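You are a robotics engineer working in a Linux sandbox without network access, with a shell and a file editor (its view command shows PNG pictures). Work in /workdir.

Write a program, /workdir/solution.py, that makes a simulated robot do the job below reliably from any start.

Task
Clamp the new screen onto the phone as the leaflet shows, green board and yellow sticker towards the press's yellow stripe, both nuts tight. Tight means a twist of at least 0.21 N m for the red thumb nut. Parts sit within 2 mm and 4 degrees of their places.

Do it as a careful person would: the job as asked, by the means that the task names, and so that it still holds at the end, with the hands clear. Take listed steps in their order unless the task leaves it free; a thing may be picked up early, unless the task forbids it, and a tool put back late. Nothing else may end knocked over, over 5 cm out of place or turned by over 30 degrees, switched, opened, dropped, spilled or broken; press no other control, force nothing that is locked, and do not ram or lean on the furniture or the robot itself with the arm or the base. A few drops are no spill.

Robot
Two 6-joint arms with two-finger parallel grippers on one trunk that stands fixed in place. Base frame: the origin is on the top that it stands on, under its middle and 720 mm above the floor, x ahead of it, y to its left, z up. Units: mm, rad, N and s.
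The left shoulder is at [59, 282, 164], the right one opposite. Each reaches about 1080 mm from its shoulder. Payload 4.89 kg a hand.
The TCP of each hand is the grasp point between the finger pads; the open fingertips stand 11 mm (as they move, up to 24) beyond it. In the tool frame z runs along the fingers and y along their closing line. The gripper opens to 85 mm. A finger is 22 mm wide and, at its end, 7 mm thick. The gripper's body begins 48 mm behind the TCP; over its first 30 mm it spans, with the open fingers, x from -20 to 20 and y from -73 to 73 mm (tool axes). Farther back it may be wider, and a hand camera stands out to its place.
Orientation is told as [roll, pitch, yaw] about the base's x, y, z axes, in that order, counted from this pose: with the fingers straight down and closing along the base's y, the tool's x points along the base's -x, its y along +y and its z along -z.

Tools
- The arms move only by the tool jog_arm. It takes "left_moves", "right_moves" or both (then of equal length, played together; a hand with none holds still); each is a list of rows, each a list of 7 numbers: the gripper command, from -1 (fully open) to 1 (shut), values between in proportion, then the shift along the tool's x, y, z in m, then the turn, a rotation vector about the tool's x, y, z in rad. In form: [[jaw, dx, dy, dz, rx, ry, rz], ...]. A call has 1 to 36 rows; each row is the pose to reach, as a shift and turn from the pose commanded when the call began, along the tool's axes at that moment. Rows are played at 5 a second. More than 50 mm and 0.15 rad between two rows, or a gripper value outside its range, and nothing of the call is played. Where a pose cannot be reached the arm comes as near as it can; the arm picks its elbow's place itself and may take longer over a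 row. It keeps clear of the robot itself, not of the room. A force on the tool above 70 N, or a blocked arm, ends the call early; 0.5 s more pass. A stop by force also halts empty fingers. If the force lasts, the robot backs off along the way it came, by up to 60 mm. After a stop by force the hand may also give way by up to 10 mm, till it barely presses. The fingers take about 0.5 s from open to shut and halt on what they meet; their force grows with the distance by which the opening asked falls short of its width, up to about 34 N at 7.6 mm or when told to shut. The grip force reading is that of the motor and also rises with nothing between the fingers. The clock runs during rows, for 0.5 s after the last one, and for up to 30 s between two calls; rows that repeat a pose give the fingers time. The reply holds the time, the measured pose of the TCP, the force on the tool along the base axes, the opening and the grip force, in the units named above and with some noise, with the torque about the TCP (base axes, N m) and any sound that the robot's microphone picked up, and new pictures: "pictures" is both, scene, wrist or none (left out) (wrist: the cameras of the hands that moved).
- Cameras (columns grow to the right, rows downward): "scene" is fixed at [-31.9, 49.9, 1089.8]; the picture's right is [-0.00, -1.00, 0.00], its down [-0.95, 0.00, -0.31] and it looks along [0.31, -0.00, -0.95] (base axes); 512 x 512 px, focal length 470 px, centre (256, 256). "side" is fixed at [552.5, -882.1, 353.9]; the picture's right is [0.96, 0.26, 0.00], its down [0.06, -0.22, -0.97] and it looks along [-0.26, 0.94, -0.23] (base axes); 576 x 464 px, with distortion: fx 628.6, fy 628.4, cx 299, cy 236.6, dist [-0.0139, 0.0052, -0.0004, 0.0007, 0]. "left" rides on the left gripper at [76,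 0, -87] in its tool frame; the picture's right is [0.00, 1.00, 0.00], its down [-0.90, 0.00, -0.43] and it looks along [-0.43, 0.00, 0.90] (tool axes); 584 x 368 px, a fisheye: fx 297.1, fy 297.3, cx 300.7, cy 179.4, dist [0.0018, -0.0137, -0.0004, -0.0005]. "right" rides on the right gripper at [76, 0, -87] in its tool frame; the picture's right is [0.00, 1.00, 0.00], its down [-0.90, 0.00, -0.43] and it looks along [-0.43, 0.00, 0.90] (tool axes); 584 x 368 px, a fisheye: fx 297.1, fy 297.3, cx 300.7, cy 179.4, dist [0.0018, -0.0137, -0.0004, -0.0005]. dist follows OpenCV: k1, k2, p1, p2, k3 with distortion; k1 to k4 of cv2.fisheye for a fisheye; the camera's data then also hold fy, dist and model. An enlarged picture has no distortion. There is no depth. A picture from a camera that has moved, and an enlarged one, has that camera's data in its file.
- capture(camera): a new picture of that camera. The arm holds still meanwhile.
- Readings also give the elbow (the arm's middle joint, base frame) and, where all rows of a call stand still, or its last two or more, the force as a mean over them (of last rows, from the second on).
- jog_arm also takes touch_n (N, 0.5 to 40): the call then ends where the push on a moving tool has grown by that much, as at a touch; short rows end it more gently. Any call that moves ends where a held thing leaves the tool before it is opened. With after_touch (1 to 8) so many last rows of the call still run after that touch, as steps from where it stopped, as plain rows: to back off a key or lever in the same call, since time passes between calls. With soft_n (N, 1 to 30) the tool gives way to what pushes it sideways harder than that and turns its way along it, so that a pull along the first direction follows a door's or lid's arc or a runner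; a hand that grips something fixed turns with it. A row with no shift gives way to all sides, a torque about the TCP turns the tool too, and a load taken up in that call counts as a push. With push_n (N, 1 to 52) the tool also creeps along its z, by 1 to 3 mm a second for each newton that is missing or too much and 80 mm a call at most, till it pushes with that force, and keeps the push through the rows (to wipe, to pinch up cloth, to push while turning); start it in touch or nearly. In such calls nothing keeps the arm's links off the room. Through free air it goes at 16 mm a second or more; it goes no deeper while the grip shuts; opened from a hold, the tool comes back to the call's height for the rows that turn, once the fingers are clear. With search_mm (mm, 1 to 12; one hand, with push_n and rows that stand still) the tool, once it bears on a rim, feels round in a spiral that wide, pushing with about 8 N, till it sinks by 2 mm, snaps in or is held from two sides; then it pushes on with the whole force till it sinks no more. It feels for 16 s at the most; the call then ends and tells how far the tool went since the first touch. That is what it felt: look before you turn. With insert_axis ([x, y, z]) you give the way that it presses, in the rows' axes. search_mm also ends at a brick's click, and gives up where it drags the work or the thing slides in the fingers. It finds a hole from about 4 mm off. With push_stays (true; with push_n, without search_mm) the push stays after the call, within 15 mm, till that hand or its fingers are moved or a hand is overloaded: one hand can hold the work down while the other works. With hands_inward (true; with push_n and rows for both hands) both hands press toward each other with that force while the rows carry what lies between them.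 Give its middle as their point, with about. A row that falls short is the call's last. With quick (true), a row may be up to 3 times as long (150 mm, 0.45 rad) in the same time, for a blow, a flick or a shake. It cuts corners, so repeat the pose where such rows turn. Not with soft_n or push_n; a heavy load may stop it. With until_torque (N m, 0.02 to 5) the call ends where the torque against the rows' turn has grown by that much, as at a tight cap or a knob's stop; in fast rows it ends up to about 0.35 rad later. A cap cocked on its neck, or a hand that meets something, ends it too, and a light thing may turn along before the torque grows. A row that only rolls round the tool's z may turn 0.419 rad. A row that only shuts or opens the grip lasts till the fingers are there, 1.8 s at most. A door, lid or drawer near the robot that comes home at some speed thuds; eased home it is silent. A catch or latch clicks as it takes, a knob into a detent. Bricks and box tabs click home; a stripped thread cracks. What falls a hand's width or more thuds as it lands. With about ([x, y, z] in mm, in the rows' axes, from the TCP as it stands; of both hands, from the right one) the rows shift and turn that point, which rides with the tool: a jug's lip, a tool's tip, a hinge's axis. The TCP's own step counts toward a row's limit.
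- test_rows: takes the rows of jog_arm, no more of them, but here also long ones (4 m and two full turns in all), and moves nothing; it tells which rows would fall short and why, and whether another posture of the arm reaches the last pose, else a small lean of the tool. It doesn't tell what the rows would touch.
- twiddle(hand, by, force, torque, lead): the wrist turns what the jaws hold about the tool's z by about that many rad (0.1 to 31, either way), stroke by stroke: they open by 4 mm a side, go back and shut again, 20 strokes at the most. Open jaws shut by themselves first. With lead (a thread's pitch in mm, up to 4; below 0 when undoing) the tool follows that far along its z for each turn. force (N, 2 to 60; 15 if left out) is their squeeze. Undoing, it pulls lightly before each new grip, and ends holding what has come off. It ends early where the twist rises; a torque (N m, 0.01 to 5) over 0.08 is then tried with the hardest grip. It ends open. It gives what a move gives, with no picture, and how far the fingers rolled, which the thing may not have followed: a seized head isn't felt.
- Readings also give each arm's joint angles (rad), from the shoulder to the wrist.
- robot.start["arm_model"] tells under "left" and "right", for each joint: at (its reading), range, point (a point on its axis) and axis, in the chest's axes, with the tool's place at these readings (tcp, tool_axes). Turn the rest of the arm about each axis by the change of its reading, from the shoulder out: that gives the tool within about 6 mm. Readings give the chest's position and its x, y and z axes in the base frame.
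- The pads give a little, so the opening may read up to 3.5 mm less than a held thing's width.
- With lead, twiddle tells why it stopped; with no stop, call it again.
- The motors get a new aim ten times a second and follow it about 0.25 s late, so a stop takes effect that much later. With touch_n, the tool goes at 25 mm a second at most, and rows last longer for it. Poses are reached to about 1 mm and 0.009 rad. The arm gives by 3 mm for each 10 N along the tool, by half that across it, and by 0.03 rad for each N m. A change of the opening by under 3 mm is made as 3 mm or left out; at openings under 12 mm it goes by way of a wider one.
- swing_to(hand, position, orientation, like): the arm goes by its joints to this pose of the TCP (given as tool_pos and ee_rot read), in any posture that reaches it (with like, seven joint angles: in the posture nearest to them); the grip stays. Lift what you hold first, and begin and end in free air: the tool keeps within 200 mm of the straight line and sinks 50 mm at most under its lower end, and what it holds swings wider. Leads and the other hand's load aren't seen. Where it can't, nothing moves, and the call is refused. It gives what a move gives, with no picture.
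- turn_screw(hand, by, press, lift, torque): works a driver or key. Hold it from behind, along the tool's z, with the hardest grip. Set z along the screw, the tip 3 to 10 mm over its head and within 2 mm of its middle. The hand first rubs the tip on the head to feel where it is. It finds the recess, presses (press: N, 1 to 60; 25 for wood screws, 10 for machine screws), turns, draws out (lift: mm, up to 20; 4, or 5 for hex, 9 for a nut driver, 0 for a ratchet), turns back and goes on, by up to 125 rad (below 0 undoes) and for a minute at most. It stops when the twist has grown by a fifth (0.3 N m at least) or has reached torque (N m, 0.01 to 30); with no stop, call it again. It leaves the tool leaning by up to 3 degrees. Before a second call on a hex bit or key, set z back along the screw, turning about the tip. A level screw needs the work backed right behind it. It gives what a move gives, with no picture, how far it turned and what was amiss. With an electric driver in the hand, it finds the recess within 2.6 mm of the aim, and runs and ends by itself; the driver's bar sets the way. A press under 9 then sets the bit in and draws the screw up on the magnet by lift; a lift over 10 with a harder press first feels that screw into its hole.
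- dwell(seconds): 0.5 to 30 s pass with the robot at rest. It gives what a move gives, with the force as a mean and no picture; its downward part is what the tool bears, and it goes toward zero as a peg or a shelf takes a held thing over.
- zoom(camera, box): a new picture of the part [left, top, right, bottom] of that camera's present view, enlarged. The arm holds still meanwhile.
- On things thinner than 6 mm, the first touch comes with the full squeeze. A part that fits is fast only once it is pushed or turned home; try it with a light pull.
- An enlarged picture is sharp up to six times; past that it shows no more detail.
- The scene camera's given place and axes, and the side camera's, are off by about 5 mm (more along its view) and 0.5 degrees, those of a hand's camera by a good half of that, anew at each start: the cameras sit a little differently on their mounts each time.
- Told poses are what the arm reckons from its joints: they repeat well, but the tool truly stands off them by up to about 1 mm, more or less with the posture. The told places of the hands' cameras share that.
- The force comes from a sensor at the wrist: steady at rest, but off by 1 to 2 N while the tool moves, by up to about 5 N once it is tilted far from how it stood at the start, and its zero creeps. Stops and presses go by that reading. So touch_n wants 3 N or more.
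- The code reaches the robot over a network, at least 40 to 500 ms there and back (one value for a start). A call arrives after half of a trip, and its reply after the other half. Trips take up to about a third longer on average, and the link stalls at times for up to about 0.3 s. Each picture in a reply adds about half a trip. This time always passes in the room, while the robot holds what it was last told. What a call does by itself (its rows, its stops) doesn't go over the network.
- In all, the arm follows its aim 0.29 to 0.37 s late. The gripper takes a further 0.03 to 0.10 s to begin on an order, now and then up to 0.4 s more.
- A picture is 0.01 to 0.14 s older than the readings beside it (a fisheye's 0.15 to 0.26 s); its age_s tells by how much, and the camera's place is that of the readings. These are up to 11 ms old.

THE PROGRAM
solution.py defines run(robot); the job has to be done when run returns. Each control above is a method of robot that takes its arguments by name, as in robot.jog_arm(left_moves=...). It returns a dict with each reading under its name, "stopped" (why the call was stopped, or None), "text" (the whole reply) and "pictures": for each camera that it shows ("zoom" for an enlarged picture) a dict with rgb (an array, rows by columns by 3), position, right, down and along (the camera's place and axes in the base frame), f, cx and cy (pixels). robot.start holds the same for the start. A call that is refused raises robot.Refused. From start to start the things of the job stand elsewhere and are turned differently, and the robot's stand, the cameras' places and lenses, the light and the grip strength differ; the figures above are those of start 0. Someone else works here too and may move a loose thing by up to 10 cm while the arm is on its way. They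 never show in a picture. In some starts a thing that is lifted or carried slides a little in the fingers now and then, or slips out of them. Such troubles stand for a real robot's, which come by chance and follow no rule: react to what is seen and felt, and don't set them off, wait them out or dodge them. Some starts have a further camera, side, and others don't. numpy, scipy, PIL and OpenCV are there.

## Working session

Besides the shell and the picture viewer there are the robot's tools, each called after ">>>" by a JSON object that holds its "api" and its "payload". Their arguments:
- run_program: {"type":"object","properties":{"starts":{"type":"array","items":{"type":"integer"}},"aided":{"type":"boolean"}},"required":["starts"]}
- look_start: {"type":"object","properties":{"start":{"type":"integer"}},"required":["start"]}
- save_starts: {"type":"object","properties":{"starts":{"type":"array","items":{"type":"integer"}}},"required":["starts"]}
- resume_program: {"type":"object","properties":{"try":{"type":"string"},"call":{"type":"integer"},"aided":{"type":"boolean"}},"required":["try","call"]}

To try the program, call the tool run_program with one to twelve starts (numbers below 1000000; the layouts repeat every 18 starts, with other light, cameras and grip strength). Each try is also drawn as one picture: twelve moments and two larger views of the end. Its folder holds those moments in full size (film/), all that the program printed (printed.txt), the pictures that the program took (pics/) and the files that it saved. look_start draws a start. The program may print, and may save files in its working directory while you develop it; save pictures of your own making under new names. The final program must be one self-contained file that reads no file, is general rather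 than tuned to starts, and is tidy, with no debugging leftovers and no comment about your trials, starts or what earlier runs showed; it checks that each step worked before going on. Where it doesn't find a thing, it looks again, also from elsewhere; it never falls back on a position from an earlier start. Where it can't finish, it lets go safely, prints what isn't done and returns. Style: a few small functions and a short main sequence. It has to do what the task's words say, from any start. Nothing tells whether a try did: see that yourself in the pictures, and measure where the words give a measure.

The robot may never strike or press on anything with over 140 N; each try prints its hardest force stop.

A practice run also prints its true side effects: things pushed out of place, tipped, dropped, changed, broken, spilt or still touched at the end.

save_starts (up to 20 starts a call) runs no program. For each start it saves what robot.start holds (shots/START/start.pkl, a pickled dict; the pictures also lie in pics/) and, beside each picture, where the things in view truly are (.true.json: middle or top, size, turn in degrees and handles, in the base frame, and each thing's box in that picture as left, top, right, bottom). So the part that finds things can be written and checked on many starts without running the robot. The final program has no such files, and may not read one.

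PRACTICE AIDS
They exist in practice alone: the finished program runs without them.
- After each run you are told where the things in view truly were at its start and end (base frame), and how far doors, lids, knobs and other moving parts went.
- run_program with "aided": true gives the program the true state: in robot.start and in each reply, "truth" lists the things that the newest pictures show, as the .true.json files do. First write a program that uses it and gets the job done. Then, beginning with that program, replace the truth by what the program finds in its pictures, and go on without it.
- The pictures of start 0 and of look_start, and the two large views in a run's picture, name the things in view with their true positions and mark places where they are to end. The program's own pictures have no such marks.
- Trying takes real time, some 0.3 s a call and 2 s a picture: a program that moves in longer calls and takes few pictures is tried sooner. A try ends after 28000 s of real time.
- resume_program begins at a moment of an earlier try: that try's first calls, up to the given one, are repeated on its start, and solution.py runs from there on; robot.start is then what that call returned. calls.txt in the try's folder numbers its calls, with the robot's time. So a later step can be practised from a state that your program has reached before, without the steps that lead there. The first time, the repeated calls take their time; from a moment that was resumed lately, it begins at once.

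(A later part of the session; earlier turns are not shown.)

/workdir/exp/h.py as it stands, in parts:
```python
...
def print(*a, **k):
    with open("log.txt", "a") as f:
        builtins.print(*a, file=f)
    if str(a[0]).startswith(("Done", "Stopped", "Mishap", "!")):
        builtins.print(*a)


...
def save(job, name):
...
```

>>> {"api": "run_program", "payload": {"starts": [130,131,132,133,134,135,136,137,138,139,140,141]}}

```text
start 130: the program ran to its end; ended at 1156 s after 532 calls; force stops 0; side effects: none; picture: runs/092_start130/film.png
truly, at the start (base frame, mm): red press pad middle [76.0, 137.0, 3.0], turned -51.0 degrees; white phone body middle [367.0, 285.0, 4.0], turned -67.0 degrees; new phone screen middle [423.0, -19.0, 10.0], turned -89.0 degrees; blue press pad middle [107.0, -113.0, 3.0], turned -86.0 degrees; gold pressure bar middle [342.0, 161.0, 5.0], turned 178.0 degrees; white collar middle [371.0, 92.0, 5.0], turned 42.0 degrees; white collar middle [319.0, 73.0, 5.0], turned 157.0 degrees; red thumb nut middle [414.0, -214.0, 8.0], turned 76.0 degrees; red thumb nut middle [353.0, -158.0, 8.0], turned 17.0 degrees; screen press leaflet middle [575.0, -16.0, 133.0], turned -93.0 degrees; screen rest middle [423.0, -19.0, 4.0], turned -89.0 degrees; black thumb nut middle [373.0, -330.0, 8.0], turned -90.0 degrees; small white monitor middle [455.0, -435.0, 43.0], turned -90.0 degrees; black thumb nut middle [315.0, -330.0, 8.0], turned -90.0 degrees; monitor rest middle [455.0, -435.0, 9.0], turned -90.0 degrees; short orange spacer middle [380.0, -407.0, 10.0], turned -90.0 degrees
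truly, at the end (base frame, mm): red press pad middle [221.0, 9.0, 19.0], turned -90.0 degrees; white phone body middle [221.0, 9.0, 26.0], turned -90.0 degrees; new phone screen middle [221.0, 9.0, 30.0], turned -90.0 degrees; blue press pad middle [220.0, 9.0, 35.0], turned -90.0 degrees; gold pressure bar middle [221.0, 10.0, 43.0], turned 90.0 degrees; white collar middle [220.0, -77.0, 52.0], turned -156.0 degrees; white collar middle [222.0, 95.0, 52.0], turned -38.0 degrees; red thumb nut middle [220.0, -77.0, 64.0], turned -110.0 degrees; red thumb nut middle [221.0, 95.0, 64.0], turned 86.0 degrees
Done: the screen is clamped, and the nuts bore 0.43 and 0.48 N m.

start 131: the program ran to its end; ended at 1158 s after 503 calls; force stops 0; side effects: none; picture: runs/092_start131/film.png
truly, at the start (base frame, mm): red press pad middle [101.0, 166.0, 3.0], turned -79.0 degrees; white phone body middle [276.0, 273.0, 4.0], turned 94.0 degrees; new phone screen middle [465.0, 82.0, 10.0], turned -89.0 degrees; blue press pad middle [96.0, -140.0, 3.0], turned 51.0 degrees; gold pressure bar middle [382.0, 198.0, 5.0], turned -87.0 degrees; white collar middle [437.0, -107.0, 5.0], turned -117.0 degrees; white collar middle [325.0, -216.0, 5.0], turned -153.0 degrees; red thumb nut middle [361.0, -59.0, 8.0], turned 80.0 degrees; red thumb nut middle [368.0, 52.0, 8.0], turned 159.0 degrees; screen press leaflet middle [614.0, -3.0, 133.0], turned -92.0 degrees; black thumb nut middle [423.0, -280.0, 8.0], turned -90.0 degrees; small white monitor middle [505.0, -385.0, 43.0], turned -90.0 degrees; black thumb nut middle [365.0, -280.0, 8.0], turned -90.0 degrees; keypad mobile leaflet middle [509.0, 790.0, 133.0], turned -90.0 degrees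; short orange spacer middle [430.0, -357.0, 10.0], turned -90.0 degrees; orange ringer middle [300.0, 595.0, 3.0], turned -90.0 degrees
truly, at the end (base frame, mm): red press pad middle [271.0, 60.0, 19.0], turned -90.0 degrees; white phone body middle [271.0, 60.0, 26.0], turned -90.0 degrees; new phone screen middle [271.0, 60.0, 30.0], turned -90.0 degrees; blue press pad middle [271.0, 59.0, 35.0], turned 90.0 degrees; gold pressure bar middle [270.0, 60.0, 43.0], turned -90.0 degrees; white collar middle [271.0, 146.0, 52.0], turned -59.0 degrees; white collar middle [271.0, -26.0, 52.0], turned 69.0 degrees; red thumb nut middle [271.0, -26.0, 64.0], turned 120.0 degrees; red thumb nut middle [271.0, 146.0, 64.0], turned -60.0 degrees
Done: the screen is clamped, and the nuts bore 0.52 and 0.55 N m.

start 132: the program ran to its end; ended at 1064 s after 541 calls; force stops 0; side effects: none; picture: runs/092_start132/film.png
truly, at the start (base frame, mm): red press pad middle [174.0, 305.0, 3.0], turned 120.0 degrees; white phone body middle [94.0, -58.0, 4.0], turned 84.0 degrees; new phone screen middle [358.0, -91.0, 10.0], turned -95.0 degrees; blue press pad middle [161.0, -192.0, 3.0], turned 22.0 degrees; gold pressure bar middle [350.0, 218.0, 5.0], turned -152.0 degrees; white collar middle [144.0, 138.0, 5.0], turned 122.0 degrees; white collar middle [25.0, -199.0, 5.0], turned -74.0 degrees; red thumb nut middle [279.0, -145.0, 8.0], turned -124.0 degrees; red thumb nut middle [429.0, -20.0, 8.0], turned -16.0 degrees; screen press leaflet middle [571.0, -28.0, 133.0], turned -91.0 degrees; black thumb nut middle [373.0, -330.0, 8.0], turned -90.0 degrees; orange ringer middle [250.0, 545.0, 3.0], turned -90.0 degrees; keypad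 mobile leaflet middle [459.0, 740.0, 133.0], turned -90.0 degrees; small white monitor middle [455.0, -435.0, 43.0], turned -90.0 degrees; black thumb nut middle [315.0, -330.0, 8.0], turned -90.0 degrees; keypad mobile battery middle [255.0, 620.0, 3.0], turned -90.0 degrees
truly, at the end (base frame, mm): red press pad middle [221.0, 9.0, 19.0], turned -90.0 degrees; white phone body middle [221.0, 10.0, 26.0], turned -90.0 degrees; new phone screen middle [221.0, 10.0, 30.0], turned -90.0 degrees; blue press pad middle [220.0, 10.0, 35.0], turned 90.0 degrees; gold pressure bar middle [220.0, 10.0, 43.0], turned 90.0 degrees; white collar middle [221.0, 95.0, 52.0], turned -60.0 degrees; white collar middle [220.0, -77.0, 52.0], turned 151.0 degrees; red thumb nut middle [220.0, -77.0, 64.0], turned 92.0 degrees; red thumb nut middle [221.0, 95.0, 64.0], turned 31.0 degrees
Mishap: the red pad needs a better grip.
Done: the screen is clamped, and the nuts bore 0.37 and 0.41 N m.

start 133: the program ran to its end; ended at 1036 s after 539 calls; force stops 0; side effects: none; picture: runs/092_start133/film.png
truly, at the start (base frame, mm): red press pad middle [245.0, 274.0, 3.0], turned -60.0 degrees; white phone body middle [162.0, 69.0, 4.0], turned 79.0 degrees; new phone screen middle [460.0, 63.0, 10.0], turned -87.0 degrees; blue press pad middle [266.0, -162.0, 3.0], turned 109.0 degrees; gold pressure bar middle [361.0, -20.0, 5.0], turned -90.0 degrees; white collar middle [426.0, -91.0, 5.0], turned 88.0 degrees; white collar middle [44.0, -114.0, 5.0], turned -26.0 degrees; red thumb nut middle [365.0, -167.0, 8.0], turned 46.0 degrees; red thumb nut middle [441.0, -170.0, 8.0], turned -167.0 degrees; small white monitor middle [505.0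, -385.0, 43.0], turned -90.0 degrees; screen press leaflet middle [613.0, 69.0, 133.0], turned -92.0 degrees; monitor rest middle [505.0, -385.0, 9.0], turned -90.0 degrees; black thumb nut middle [423.0, -280.0, 8.0], turned -90.0 degrees; short orange spacer middle [430.0, -357.0, 10.0], turned -90.0 degrees; long black spacer middle [430.0, -425.0, 28.0], turned -90.0 degrees; black thumb nut middle [365.0, -280.0, 8.0], turned -90.0 degrees
truly, at the end (base frame, mm): red press pad middle [271.0, 60.0, 19.0], turned -90.0 degrees; white phone body middle [271.0, 60.0, 26.0], turned -90.0 degrees; new phone screen middle [271.0, 60.0, 30.0], turned -90.0 degrees; blue press pad middle [271.0, 60.0, 35.0], turned 90.0 degrees; gold pressure bar middle [271.0, 60.0, 43.0], turned -90.0 degrees; white collar middle [271.0, 146.0, 52.0], turned 132.0 degrees; white collar middle [270.0, -26.0, 52.0], turned -176.0 degrees; red thumb nut middle [270.0, -26.0, 64.0], turned 159.0 degrees; red thumb nut middle [271.0, 146.0, 64.0], turned -95.0 degrees
Mishap: the fingers met something beside the pressure bar.
Mishap: the fingers met something beside the pressure bar.
Done: the screen is clamped, and the nuts bore 0.47 and 0.43 N m.

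start 134: the program ran to its end; ended at 932 s after 504 calls; force stops 0; side effects: none; picture: runs/092_start134/film.png
truly, at the start (base frame, mm): red press pad middle [89.0, 177.0, 3.0], turned 127.0 degrees; white phone body middle [274.0, 265.0, 4.0], turned 93.0 degrees; new phone screen middle [452.0, 97.0, 10.0], turned -92.0 degrees; blue press pad middle [271.0, -158.0, 3.0], turned -82.0 degrees; gold pressure bar middle [375.0, 59.0, 5.0], turned -93.0 degrees; white collar middle [173.0, -140.0, 5.0], turned -40.0 degrees; white collar middle [91.0, 39.0, 5.0], turned -71.0 degrees; red thumb nut middle [487.0, -245.0, 8.0], turned 162.0 degrees; red thumb nut middle [347.0, -159.0, 8.0], turned 32.0 degrees; screen press leaflet middle [605.0, 55.0, 133.0], turned -89.0 degrees; black thumb nut middle [423.0, -280.0, 8.0], turned -90.0 degrees; small white monitor middle [505.0, -385.0, 43.0], turned -90.0 degrees; black thumb nut middle [365.0, -280.0, 8.0], turned -90.0 degrees; short orange spacer middle [430.0, -357.0, 10.0], turned -90.0 degrees; monitor rest middle [505.0, -385.0, 9.0], turned -90.0 degrees; long black spacer middle [430.0, -425.0, 28.0], turned -90.0 degrees
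truly, at the end (base frame, mm): red press pad middle [272.0, 59.0, 19.0], turned 90.0 degrees; white phone body middle [272.0, 60.0, 26.0], turned -90.0 degrees; new phone screen middle [272.0, 60.0, 30.0], turned -91.0 degrees; blue press pad middle [272.0, 59.0, 35.0], turned -91.0 degrees; gold pressure bar middle [271.0, 60.0, 43.0], turned -90.0 degrees; white collar middle [273.0, 145.0, 52.0], turned 139.0 degrees; white collar middle [271.0, -27.0, 52.0], turned 123.0 degrees; red thumb nut middle [272.0, 146.0, 64.0], turned -111.0 degrees; red thumb nut middle [271.0, -26.0, 64.0], turned 130.0 degrees
Done: the screen is clamped, and the nuts bore 0.43 and 0.43 N m.

start 135: the program ran to its end; ended at 1236 s after 598 calls; force stops 0; side effects: none; picture: runs/092_start135/film.png
truly, at the start (base frame, mm): red press pad middle [101.0, 209.0, 3.0], turned 23.0 degrees; white phone body middle [350.0, 340.0, 4.0], turned 97.0 degrees; new phone screen middle [472.0, 125.0, 10.0], turned -92.0 degrees; blue press pad middle [136.0, -42.0, 3.0], turned -78.0 degrees; gold pressure bar middle [363.0, 105.0, 5.0], turned -89.0 degrees; white collar middle [240.0, -175.0, 5.0], turned 140.0 degrees; white collar middle [439.0, -176.0, 5.0], turned -164.0 degrees; red thumb nut middle [291.0, -186.0, 8.0], turned 85.0 degrees; red thumb nut middle [442.0, -112.0, 8.0], turned -128.0 degrees; screen press leaflet middle [628.0, 92.0, 133.0], turned -90.0 degrees; black thumb nut middle [423.0, -280.0, 8.0], turned -90.0 degrees; small white monitor middle [505.0, -385.0, 43.0], turned -90.0 degrees; black thumb nut middle [365.0, -280.0, 8.0], turned -90.0 degrees; short orange spacer middle [430.0, -357.0, 10.0], turned -90.0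 degrees; monitor rest middle [505.0, -385.0, 9.0], turned -90.0 degrees; orange ringer middle [300.0, 595.0, 3.0], turned -90.0 degrees
truly, at the end (base frame, mm): red press pad middle [272.0, 58.0, 19.0], turned -90.0 degrees; white phone body middle [272.0, 58.0, 26.0], turned -91.0 degrees; new phone screen middle [272.0, 58.0, 30.0], turned -91.0 degrees; blue press pad middle [272.0, 58.0, 35.0], turned -90.0 degrees; gold pressure bar middle [272.0, 59.0, 43.0], turned -90.0 degrees; white collar middle [272.0, -28.0, 52.0], turned -35.0 degrees; white collar middle [273.0, 144.0, 52.0], turned -90.0 degrees; red thumb nut middle [271.0, -28.0, 64.0], turned 114.0 degrees; red thumb nut middle [273.0, 144.0, 64.0], turned 28.0 degrees; small white monitor middle [505.0, -385.0, 43.0], turned -90.0 degrees; monitor rest middle [505.0, -385.0, 9.0], turned -90.0 degrees; long black spacer middle [430.0, -425.0, 28.0], turned -90.0 degrees; short orange spacer middle [430.0, -357.0, 10.0], turned -90.0 degrees; black thumb nut middle [423.0, -280.0, 8.0], turned -90.0 degrees; black thumb nut middle [365.0, -280.0, 8.0], turned -90.0 degrees; red phone board middle [350.0, -400.0, 10.0], turned -90.0 degrees
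Mishap: the left arm stopped in row 12 (left hand): the held thing left the tool; the commanded pose is now the measured one.
Mishap: the blue pad is not in the fingers.
Done: the screen is clamped, and the nuts bore 0.43 and 0.42 N m.

start 136: the program ran to its end; ended at 1362 s after 581 calls; force stops 0; side effects: none; picture: runs/092_start136/film.png
truly, at the start (base frame, mm): red press pad middle [215.0, 226.0, 3.0], turned 103.0 degrees; white phone body middle [387.0, 266.0, 4.0], turned 115.0 degrees; new phone screen middle [402.0, 114.0, 10.0], turned -86.0 degrees; blue press pad middle [277.0, -215.0, 3.0], turned 171.0 degrees; gold pressure bar middle [325.0, 10.0, 5.0], turned -90.0 degrees; white collar middle [417.0, -5.0, 5.0], turned -89.0 degrees; white collar middle [381.0, -117.0, 5.0], turned -101.0 degrees; red thumb nut middle [120.0, -197.0, 8.0], turned -167.0 degrees; red thumb nut middle [407.0, -276.0, 8.0], turned 80.0 degrees; screen press leaflet middle [565.0, 92.0, 133.0], turned -91.0 degrees; screen rest middle [402.0, 114.0, 4.0], turned -86.0 degrees; small white monitor middle [455.0, -435.0, 43.0], turned -90.0 degrees; monitor rest middle [455.0, -435.0, 9.0], turned -90.0 degrees; black thumb nut middle [373.0, -330.0, 8.0], turned -90.0 degrees; short orange spacer middle [380.0, -407.0, 10.0], turned -90.0 degrees; long black spacer middle [380.0, -475.0, 28.0], turned -90.0 degrees
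truly, at the end (base frame, mm): red press pad middle [220.0, 10.0, 19.0], turned 90.0 degrees; white phone body middle [220.0, 10.0, 26.0], turned -90.0 degrees; new phone screen middle [220.0, 10.0, 30.0], turned -90.0 degrees; blue press pad middle [220.0, 10.0, 35.0], turned -90.0 degrees; gold pressure bar middle [220.0, 10.0, 43.0], turned -91.0 degrees; white collar middle [220.0, -75.0, 52.0], turned 165.0 degrees; white collar middle [221.0, 96.0, 52.0], turned -71.0 degrees; red thumb nut middle [220.0, 96.0, 64.0], turned -33.0 degrees; red thumb nut middle [220.0, -76.0, 64.0], turned 165.0 degrees
Mishap: the right arm stopped in row 9 (right hand): the held thing left the tool; the commanded pose is now the measured one.
Mishap: the phone body is not in the fingers.
Mishap: the thumb nut is not in the fingers.
Done: the screen is clamped, and the nuts bore 0.38 and 0.47 N m.

start 137: the program ran to its end; ended at 1186 s after 517 calls; force stops 0; side effects: none; picture: runs/092_start137/film.png
truly, at the start (base frame, mm): red press pad middle [58.0, 215.0, 3.0], turned -20.0 degrees; white phone body middle [449.0, 332.0, 4.0], turned 0.0 degrees; new phone screen middle [468.0, 101.0, 10.0], turned -85.0 degrees; blue press pad middle [329.0, -191.0, 3.0], turned -7.0 degrees; gold pressure bar middle [381.0, 44.0, 5.0], turned -94.0 degrees; white collar middle [165.0, -52.0, 5.0], turned 156.0 degrees; white collar middle [197.0, -178.0, 5.0], turned -31.0 degrees; red thumb nut middle [169.0, 116.0, 8.0], turned -83.0 degrees; red thumb nut middle [361.0, -106.0, 8.0], turned -4.0 degrees; screen press leaflet middle [628.0, 73.0, 133.0], turned -88.0 degrees; small white monitor middle [505.0, -385.0, 43.0], turned -90.0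 degrees; black thumb nut middle [423.0, -280.0, 8.0], turned -90.0 degrees; monitor rest middle [505.0, -385.0, 9.0], turned -90.0 degrees; short orange spacer middle [430.0, -357.0, 10.0], turned -90.0 degrees; black thumb nut middle [365.0, -280.0, 8.0], turned -90.0 degrees; long black spacer middle [430.0, -425.0, 28.0], turned -90.0 degrees
truly, at the end (base frame, mm): red press pad middle [270.0, 60.0, 19.0], turned -90.0 degrees; white phone body middle [270.0, 60.0, 26.0], turned -90.0 degrees; new phone screen middle [270.0, 60.0, 30.0], turned -90.0 degrees; blue press pad middle [270.0, 60.0, 35.0], turned 90.0 degrees; gold pressure bar middle [270.0, 61.0, 43.0], turned -90.0 degrees; white collar middle [271.0, 146.0, 52.0], turned 155.0 degrees; white collar middle [269.0, -26.0, 52.0], turned -64.0 degrees; red thumb nut middle [269.0, -26.0, 64.0], turned 179.0 degrees; red thumb nut middle [270.0, 146.0, 64.0], turned 19.0 degrees
Done: the screen is clamped, and the nuts bore 0.45 and 0.39 N m.

start 138: the program ran to its end; ended at 1437 s after 640 calls; force stops 0; side effects: none; picture: runs/092_start138/film.png
truly, at the start (base frame, mm): red press pad middle [393.0, 332.0, 3.0], turned -90.0 degrees; white phone body middle [220.0, 395.0, 4.0], turned 129.0 degrees; new phone screen middle [468.0, 70.0, 10.0], turned -89.0 degrees; blue press pad middle [127.0, -105.0, 3.0], turned 164.0 degrees; gold pressure bar middle [378.0, 21.0, 5.0], turned -84.0 degrees; white collar middle [365.0, 195.0, 5.0], turned 29.0 degrees; white collar middle [337.0, -150.0, 5.0], turned 18.0 degrees; red thumb nut middle [175.0, 116.0, 8.0], turned -1.0 degrees; red thumb nut middle [466.0, -171.0, 8.0], turned 89.0 degrees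; screen press leaflet middle [623.0, -21.0, 133.0], turned -92.0 degrees; black thumb nut middle [423.0, -280.0, 8.0], turned -90.0 degrees; small white monitor middle [505.0, -385.0, 43.0], turned -90.0 degrees; black thumb nut middle [365.0, -280.0, 8.0], turned -90.0 degrees; short orange spacer middle [430.0, -357.0, 10.0], turned -90.0 degrees; monitor rest middle [505.0, -385.0, 9.0], turned -90.0 degrees; long black spacer middle [430.0, -425.0, 28.0], turned -90.0 degrees
truly, at the end (base frame, mm): red press pad middle [272.0, 60.0, 19.0], turned -90.0 degrees; white phone body middle [272.0, 60.0, 26.0], turned -91.0 degrees; new phone screen middle [271.0, 60.0, 30.0], turned -91.0 degrees; blue press pad middle [271.0, 60.0, 35.0], turned 89.0 degrees; gold pressure bar middle [272.0, 61.0, 43.0], turned -91.0 degrees; white collar middle [273.0, 146.0, 52.0], turned 133.0 degrees; white collar middle [271.0, -25.0, 52.0], turned -83.0 degrees; red thumb nut middle [271.0, -26.0, 64.0], turned -92.0 degrees; red thumb nut middle [272.0, 146.0, 64.0], turned 158.0 degrees
Mishap: the right arm stopped in row 23 (right hand): the held thing left the tool; the commanded pose is now the measured one.
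Mishap: the right arm stopped in row 12 (right hand): the held thing left the tool; the commanded pose is now the measured one.
Mishap: the collar is not in the fingers.
Done: the screen is clamped, and the nuts bore 0.54 and 0.41 N m.

start 139: the program ran to its end; ended at 1766 s after 717 calls; force stops 0; side effects: none; picture: runs/092_start139/film.png
truly, at the start (base frame, mm): red press pad middle [153.0, 288.0, 3.0], turned 43.0 degrees; white phone body middle [331.0, 277.0, 4.0], turned 158.0 degrees; new phone screen middle [462.0, 60.0, 10.0], turned -90.0 degrees; blue press pad middle [148.0, -138.0, 3.0], turned 149.0 degrees; gold pressure bar middle [373.0, 10.0, 5.0], turned -97.0 degrees; white collar middle [544.0, -181.0, 5.0], turned -20.0 degrees; white collar middle [121.0, 66.0, 5.0], turned -35.0 degrees; red thumb nut middle [301.0, -142.0, 8.0], turned 93.0 degrees; red thumb nut middle [342.0, -210.0, 8.0], turned -129.0 degrees; screen press leaflet middle [617.0, 68.0, 133.0], turned -94.0 degrees; black thumb nut middle [423.0, -280.0, 8.0], turned -90.0 degrees; screen rest middle [462.0, 60.0, 4.0], turned -90.0 degrees; small white monitor middle [505.0, -385.0, 43.0], turned -90.0 degrees; black thumb nut middle [365.0, -280.0, 8.0], turned -90.0 degrees; short orange spacer middle [430.0, -357.0, 10.0], turned -90.0 degrees; monitor rest middle [505.0, -385.0, 9.0], turned -90.0 degrees
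truly, at the end (base frame, mm): red press pad middle [270.0, 60.0, 19.0], turned 90.0 degrees; white phone body middle [271.0, 60.0, 26.0], turned -91.0 degrees; new phone screen middle [270.0, 59.0, 30.0], turned -90.0 degrees; blue press pad middle [271.0, 60.0, 35.0], turned 89.0 degrees; gold pressure bar middle [270.0, 60.0, 43.0], turned -90.0 degrees; white collar middle [270.0, -26.0, 52.0], turned 154.0 degrees; white collar middle [271.0, 145.0, 52.0], turned 118.0 degrees; red thumb nut middle [271.0, 146.0, 64.0], turned -110.0 degrees; red thumb nut middle [270.0, -26.0, 64.0], turned -41.0 degrees
Mishap: the screen is not in the fingers.
Mishap: the fingers missed the screen.
Mishap: the fingers met something beside the collar.
Done: the screen is clamped, and the nuts bore 0.36 and 0.39 N m.

start 140: the program ran to its end; ended at 1088 s after 546 calls; force stops 0; side effects: none; picture: runs/092_start140/film.png
truly, at the start (base frame, mm): red press pad middle [204.0, 342.0, 3.0], turned -60.0 degrees; white phone body middle [372.0, 296.0, 4.0], turned 175.0 degrees; new phone screen middle [357.0, 64.0, 10.0], turned -80.0 degrees; blue press pad middle [13.0, -134.0, 3.0], turned 148.0 degrees; gold pressure bar middle [291.0, 185.0, 5.0], turned -6.0 degrees; white collar middle [331.0, -278.0, 5.0], turned -76.0 degrees; white collar middle [336.0, -64.0, 5.0], turned 85.0 degrees; red thumb nut middle [244.0, -174.0, 8.0], turned 142.0 degrees; red thumb nut middle [339.0, -201.0, 8.0], turned 172.0 degrees; screen press leaflet middle [579.0, -66.0, 133.0], turned -91.0 degrees; black thumb nut middle [373.0, -330.0, 8.0], turned -90.0 degrees; keypad mobile leaflet middle [459.0, 740.0, 133.0], turned -90.0 degrees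; small white monitor middle [455.0, -435.0, 43.0], turned -90.0 degrees; orange ringer middle [250.0, 545.0, 3.0], turned -90.0 degrees
truly, at the end (base frame, mm): red press pad middle [221.0, 9.0, 19.0], turned -90.0 degrees; white phone body middle [221.0, 9.0, 26.0], turned -90.0 degrees; new phone screen middle [221.0, 9.0, 30.0], turned -91.0 degrees; blue press pad middle [221.0, 9.0, 35.0], turned 89.0 degrees; gold pressure bar middle [221.0, 10.0, 43.0], turned -91.0 degrees; white collar middle [222.0, 96.0, 52.0], turned 14.0 degrees; white collar middle [220.0, -76.0, 52.0], turned -67.0 degrees; red thumb nut middle [221.0, 95.0, 64.0], turned -64.0 degrees; red thumb nut middle [220.0, -77.0, 64.0], turned -89.0 degrees
Done: the screen is clamped, and the nuts bore 0.47 and 0.40 N m.

start 141: the program ran to its end; ended at 1087 s after 542 calls; force stops 0; side effects: none; picture: runs/092_start141/film.png
truly, at the start (base frame, mm): red press pad middle [210.0, 303.0, 3.0], turned -73.0 degrees; white phone body middle [381.0, 252.0, 4.0], turned -22.0 degrees; new phone screen middle [419.0, -8.0, 10.0], turned -96.0 degrees; blue press pad middle [147.0, -187.0, 3.0], turned 90.0 degrees; gold pressure bar middle [325.0, 61.0, 5.0], turned -91.0 degrees; white collar middle [136.0, 71.0, 5.0], turned -17.0 degrees; white collar middle [403.0, -213.0, 5.0], turned 106.0 degrees; red thumb nut middle [405.0, 100.0, 8.0], turned 127.0 degrees; red thumb nut middle [327.0, -115.0, 8.0], turned 65.0 degrees; screen press leaflet middle [574.0, 10.0, 133.0], turned -90.0 degrees; small white monitor middle [455.0, -435.0, 43.0], turned -90.0 degrees; black thumb nut middle [373.0, -330.0, 8.0], turned -90.0 degrees; monitor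 rest middle [455.0, -435.0, 9.0], turned -90.0 degrees; short orange spacer middle [380.0, -407.0, 10.0], turned -90.0 degrees; black thumb nut middle [315.0, -330.0, 8.0], turned -90.0 degrees; long black spacer middle [380.0, -475.0, 28.0], turned -90.0 degrees
truly, at the end (base frame, mm): red press pad middle [221.0, 9.0, 19.0], turned -90.0 degrees; white phone body middle [222.0, 9.0, 26.0], turned -90.0 degrees; new phone screen middle [221.0, 9.0, 30.0], turned -90.0 degrees; blue press pad middle [221.0, 9.0, 35.0], turned 90.0 degrees; gold pressure bar middle [221.0, 10.0, 43.0], turned -90.0 degrees; white collar middle [221.0, -76.0, 52.0], turned 71.0 degrees; white collar middle [221.0, 96.0, 52.0], turned -179.0 degrees; red thumb nut middle [221.0, -76.0, 64.0], turned 12.0 degrees; red thumb nut middle [221.0, 96.0, 64.0], turned 25.0 degrees
Done: the screen is clamped, and the nuts bore 0.43 and 0.39 N m.
```

```bash
cd /workdir && md5sum solution.py clean_92.py && grep -c -E "DBG|fmt\(|TRUTH|truth|open\(|pickle" solution.py; grep -n "#" solution.py | cut -c1-150 | head -70; ls runs/092_start130 runs/092_start130/film; python3 -c "
from PIL import Image
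print(Image.open('runs/092_start130/film.png').size)"
```

```text
873e8b412ef0758900c93058d44b8b73  solution.py
873e8b412ef0758900c93058d44b8b73  clean_92.py
0
24:# ---------------------------------------------------------------- poses
54:# ---------------------------------------------------------------- the things of the job
56:Face = namedtuple("Face", "points colour sign", defaults=[1])  # convex; sign -1 is a hole
57:Thing = namedtuple("Thing", "name length width height ways faces quarters", defaults=[0])  # ways 0 is round
87:THREAD = 7.5  # how far above its seat a nut meets the thread
111:# How a round part may lie after a fall, so many quarter turns from upright.
115:# The leaflet's steps: each part, and its seat along the press and above the bench.
120:# ---------------------------------------------------------------- seeing
209:    plain = len({face.colour for face in thing.faces}) == 1  # then it must stand out from its ground
213:               for face in thing.faces[1:]]  # blur narrows the small marks
267:    else:  # white may show lighter or darker than its ground
318:# ---------------------------------------------------------------- moving
320:TOOL_AXES = np.array([-1.0, 1.0, -1.0])  # the tool's axes, as signs of the hand frame's
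321:WRIST_OFFSET = 138.0  # how far the TCP lies beside the plane that an arm swings in
322:JOINT_STEPS = np.array([0.5, 0.5, 0.5, 0.002, 0.002, 0.005])  # the miss that the motors' steps explain
389:        # Rows count from the commanded pose, which is not told: it is reckoned from the misses.
463:# ---------------------------------------------------------------- the job
465:TRIES = 15  # how often a step is tried
466:HOVER = 135.0  # TCP height from which things are looked at; what is held then clears the studs
467:HIGH = 370.0  # TCP height that clears the leaflets
468:LYING = (8, 8, 1, 0.02, 0.02, 0.15)  # how well a spotted thing's pose is known
469:HELD = (3, 1, 2, 0.01, 0.08, 0.02)  # how a thing may shift in the fingers
470:SEATED = (1, 1, 3, 0.03, 0.03, 0.03)  # how a thing may lie off its seat
471:THREADED = (1, 1, 1, 0.003, 0.003, 0.01)  # how a nut may stand on its stud
472:SUPPORT = 0.45  # the share of a thing's outlines that a picture must bear out
473:OFF_CENTRE = 33.0  # the fingers pass between the brackets if they grip within this of the middle
474:BESIDE = pose(0, -95, HOVER)  # where, in the press's frame, a carried thing is turned and waits
475:NUDGES = [(0, 0), (0, 0), (1, 0), (-1, 0), (0, 1), (0, -1), (1, 1), (1, -1), (-1, 1), (-1, -1)]  # if it sticks
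476:STEEP = 0.36  # a thing that leans sideways by more leaves room only for an upright finger at its foot
477:CRAMPED = 170.0  # this near to an arm's base, no grip may reach a thing
478:SHOVE = 130.0  # far enough to push a thing past the brackets and a stud
479:SLANT = 0.87  # how far the hand may lean away from its camera, close above the mat
480:FLAT = np.pi / 4  # the angle from one flat of a nut to the next
481:STROKE = 3.5 * FLAT  # the wrist turns a nut from this twist to its opposite
482:SWING = 0.9  # hands that close within this of square to the press keep it from turning with its nuts
483:WIDE = NUT.width + 24  # an opening that leaves a nut room if the press shifts
484:TIGHT = 0.35  # N m that a nut is tightened to
485:ENOUGH = 0.23  # N m that will do where the grip gives way first
487:# How a thing may lie that has fallen onto or against another: height, roll and pitch.
562:        self.press = pose(260, 0, 0)  # the bench in front of the robot, to steer by till the press is seen
563:        self.placed = []  # (thing, its seat in the press's frame)
564:        self.thing = self.held = None  # what the working hand holds, and its pose in that hand
566:        self.emptied = []  # places that things have left since the overviews were taken
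567:        self.to_tall = None  # over BENCH, the distance to the nearest big thing
568:        self.mishaps = 0  # how often the present step has gone wrong
569:        self.borne = np.zeros(2)  # the greatest twist that each hand has put on its nut
571:    # ---- getting about
613:    # ---- the press
701:    # ---- picking a part up
732:        slides = (0, 15, -15) if thing is BAR else (0,)  # its end may lie outside the picture
782:                if abs(twist) < 2.9:  # chance varies the choice when a step keeps going wrong
801:                        if arm.aim[2, 3] > HIGH - 50:  # lower down it reaches farther
822:            arm.opening = thing.width + (8 if self.mishaps % 3 == 2 else 14)  # narrow fingers fit a tighter gap
841:            if support > (0.55 if self.mishaps else 0.7) and apart(seen, place) < 3:  # else it may be on the move
902:        arm.jaws(span - 9)  # fingers that shut on nothing would reach down into the mat
913:        away = 25 * grip[:2, 3] / norm(grip[:2, 3]) * (norm(grip[:2, 3]) < 150)  # from the camera's post
929:            hold = pose(1.3 * middle - 15.5, 0, fingertips(thing.width) - 3)  # a finger's corner just clears the mat
938:    # ---- carrying a part and putting it in
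1093:    # ---- the nuts
1161:            shifts = (given + 0.08 * strain).clip(-1.5, 1.5) - given  # the hands give way, but only a little
1179:            for arm, nut in zip(self.arms, nuts):  # each camera swings over its own end of the press
runs/092_start130:
calls.txt
film
film.png
pics
printed.txt
solution.py

runs/092_start130/film:
00_0s.png
01_42s.png
02_81s.png
03_115s.png
04_177s.png
05_282s.png
06_393s.png
07_546s.png
08_756s.png
09_886s.png
10_1040s.png
11_1156s.png
(1280, 1000)
```

View /workdir/runs/092_start139/film.png

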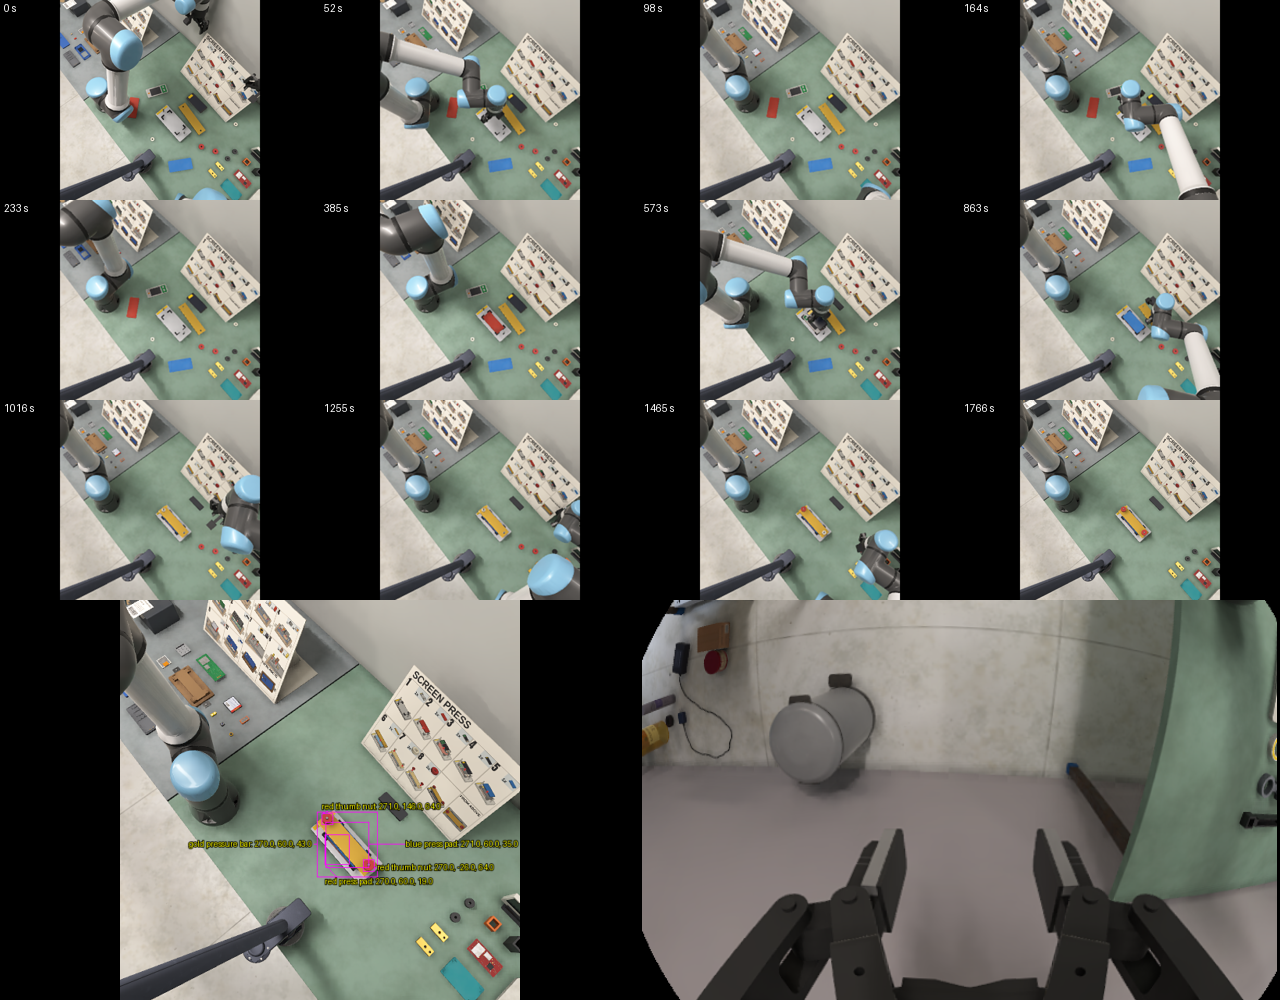

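```bash
cd /workdir && python3 -c "
from PIL import Image, ImageDraw
import glob
o=Image.new('RGB',(4*340,3*340))
for i,s in enumerate(range(130,142)):
    m=Image.open(sorted(glob.glob('runs/092_start%d/film/*.png'%s))[-1]).convert('RGB')
    w,h=m.size
    m=m.crop((int(.15*w),int(.15*h),int(.95*w),int(.95*h))).resize((340,340))
    ImageDraw.Draw(m).text((4,4),str(s),fill='red')
    o.paste(m,((i%4)*340,(i//4)*340))
o.save('/tmp/ends92.png')
"; for s in $(seq 130 141); do cmp -s solution.py runs/092_start$s/solution.py && echo -n "same "; done; echo; grep -c Mishap runs/092_start*/printed.txt
```

```text
same same same same same same same same same same same same 
runs/092_start130/printed.txt:0
runs/092_start131/printed.txt:0
runs/092_start132/printed.txt:1
runs/092_start133/printed.txt:2
runs/092_start134/printed.txt:0
runs/092_start135/printed.txt:2
runs/092_start136/printed.txt:3
runs/092_start137/printed.txt:0
runs/092_start138/printed.txt:3
runs/092_start139/printed.txt:3
runs/092_start140/printed.txt:0
runs/092_start141/printed.txt:0
```

View /tmp/ends92.png

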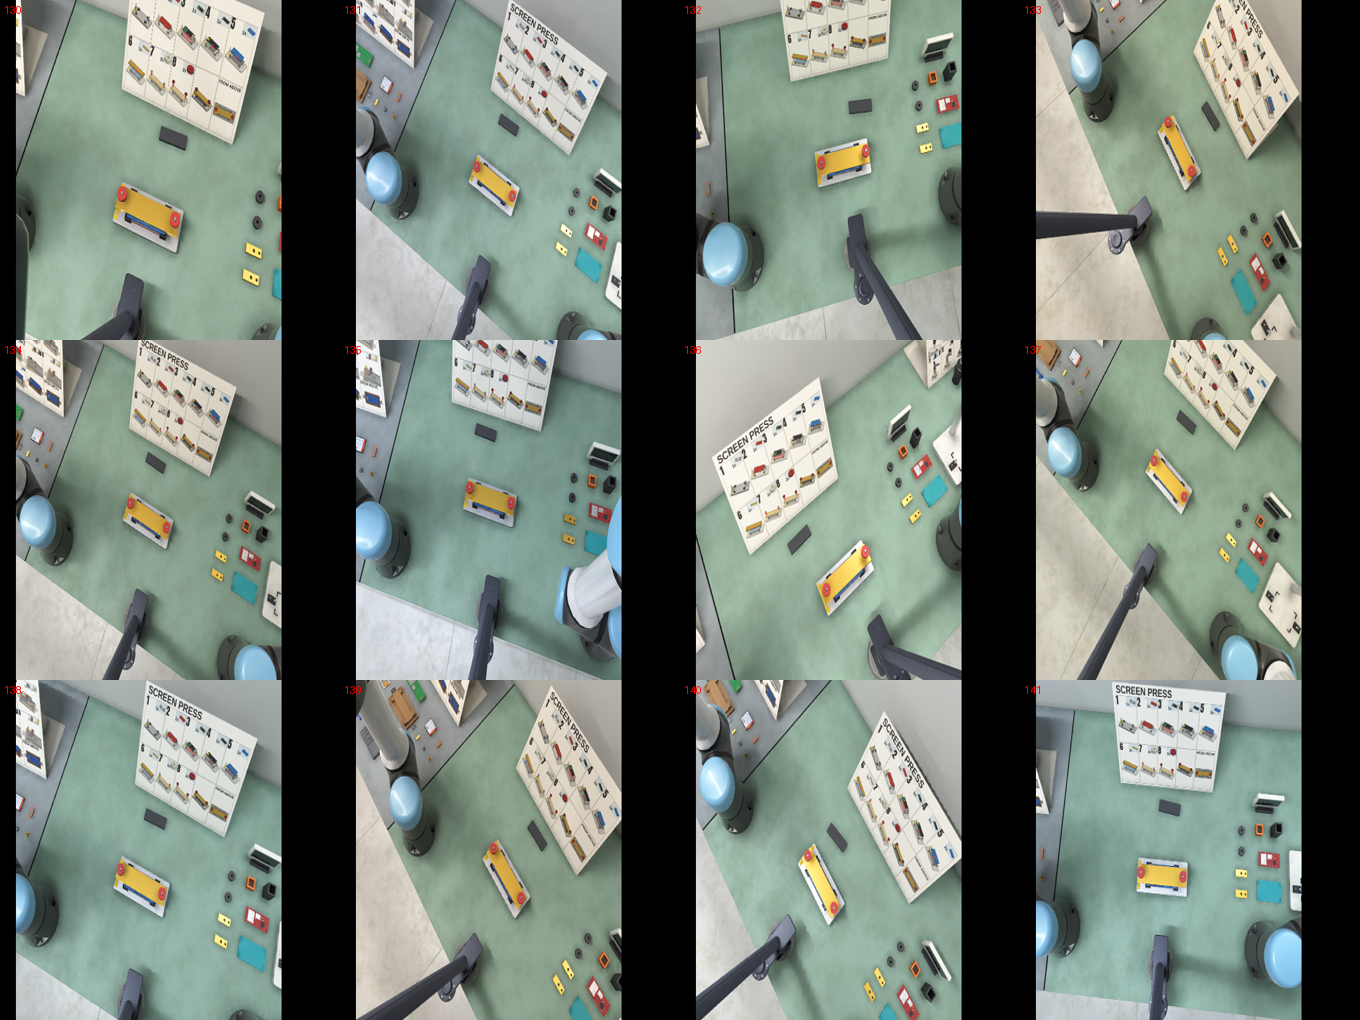

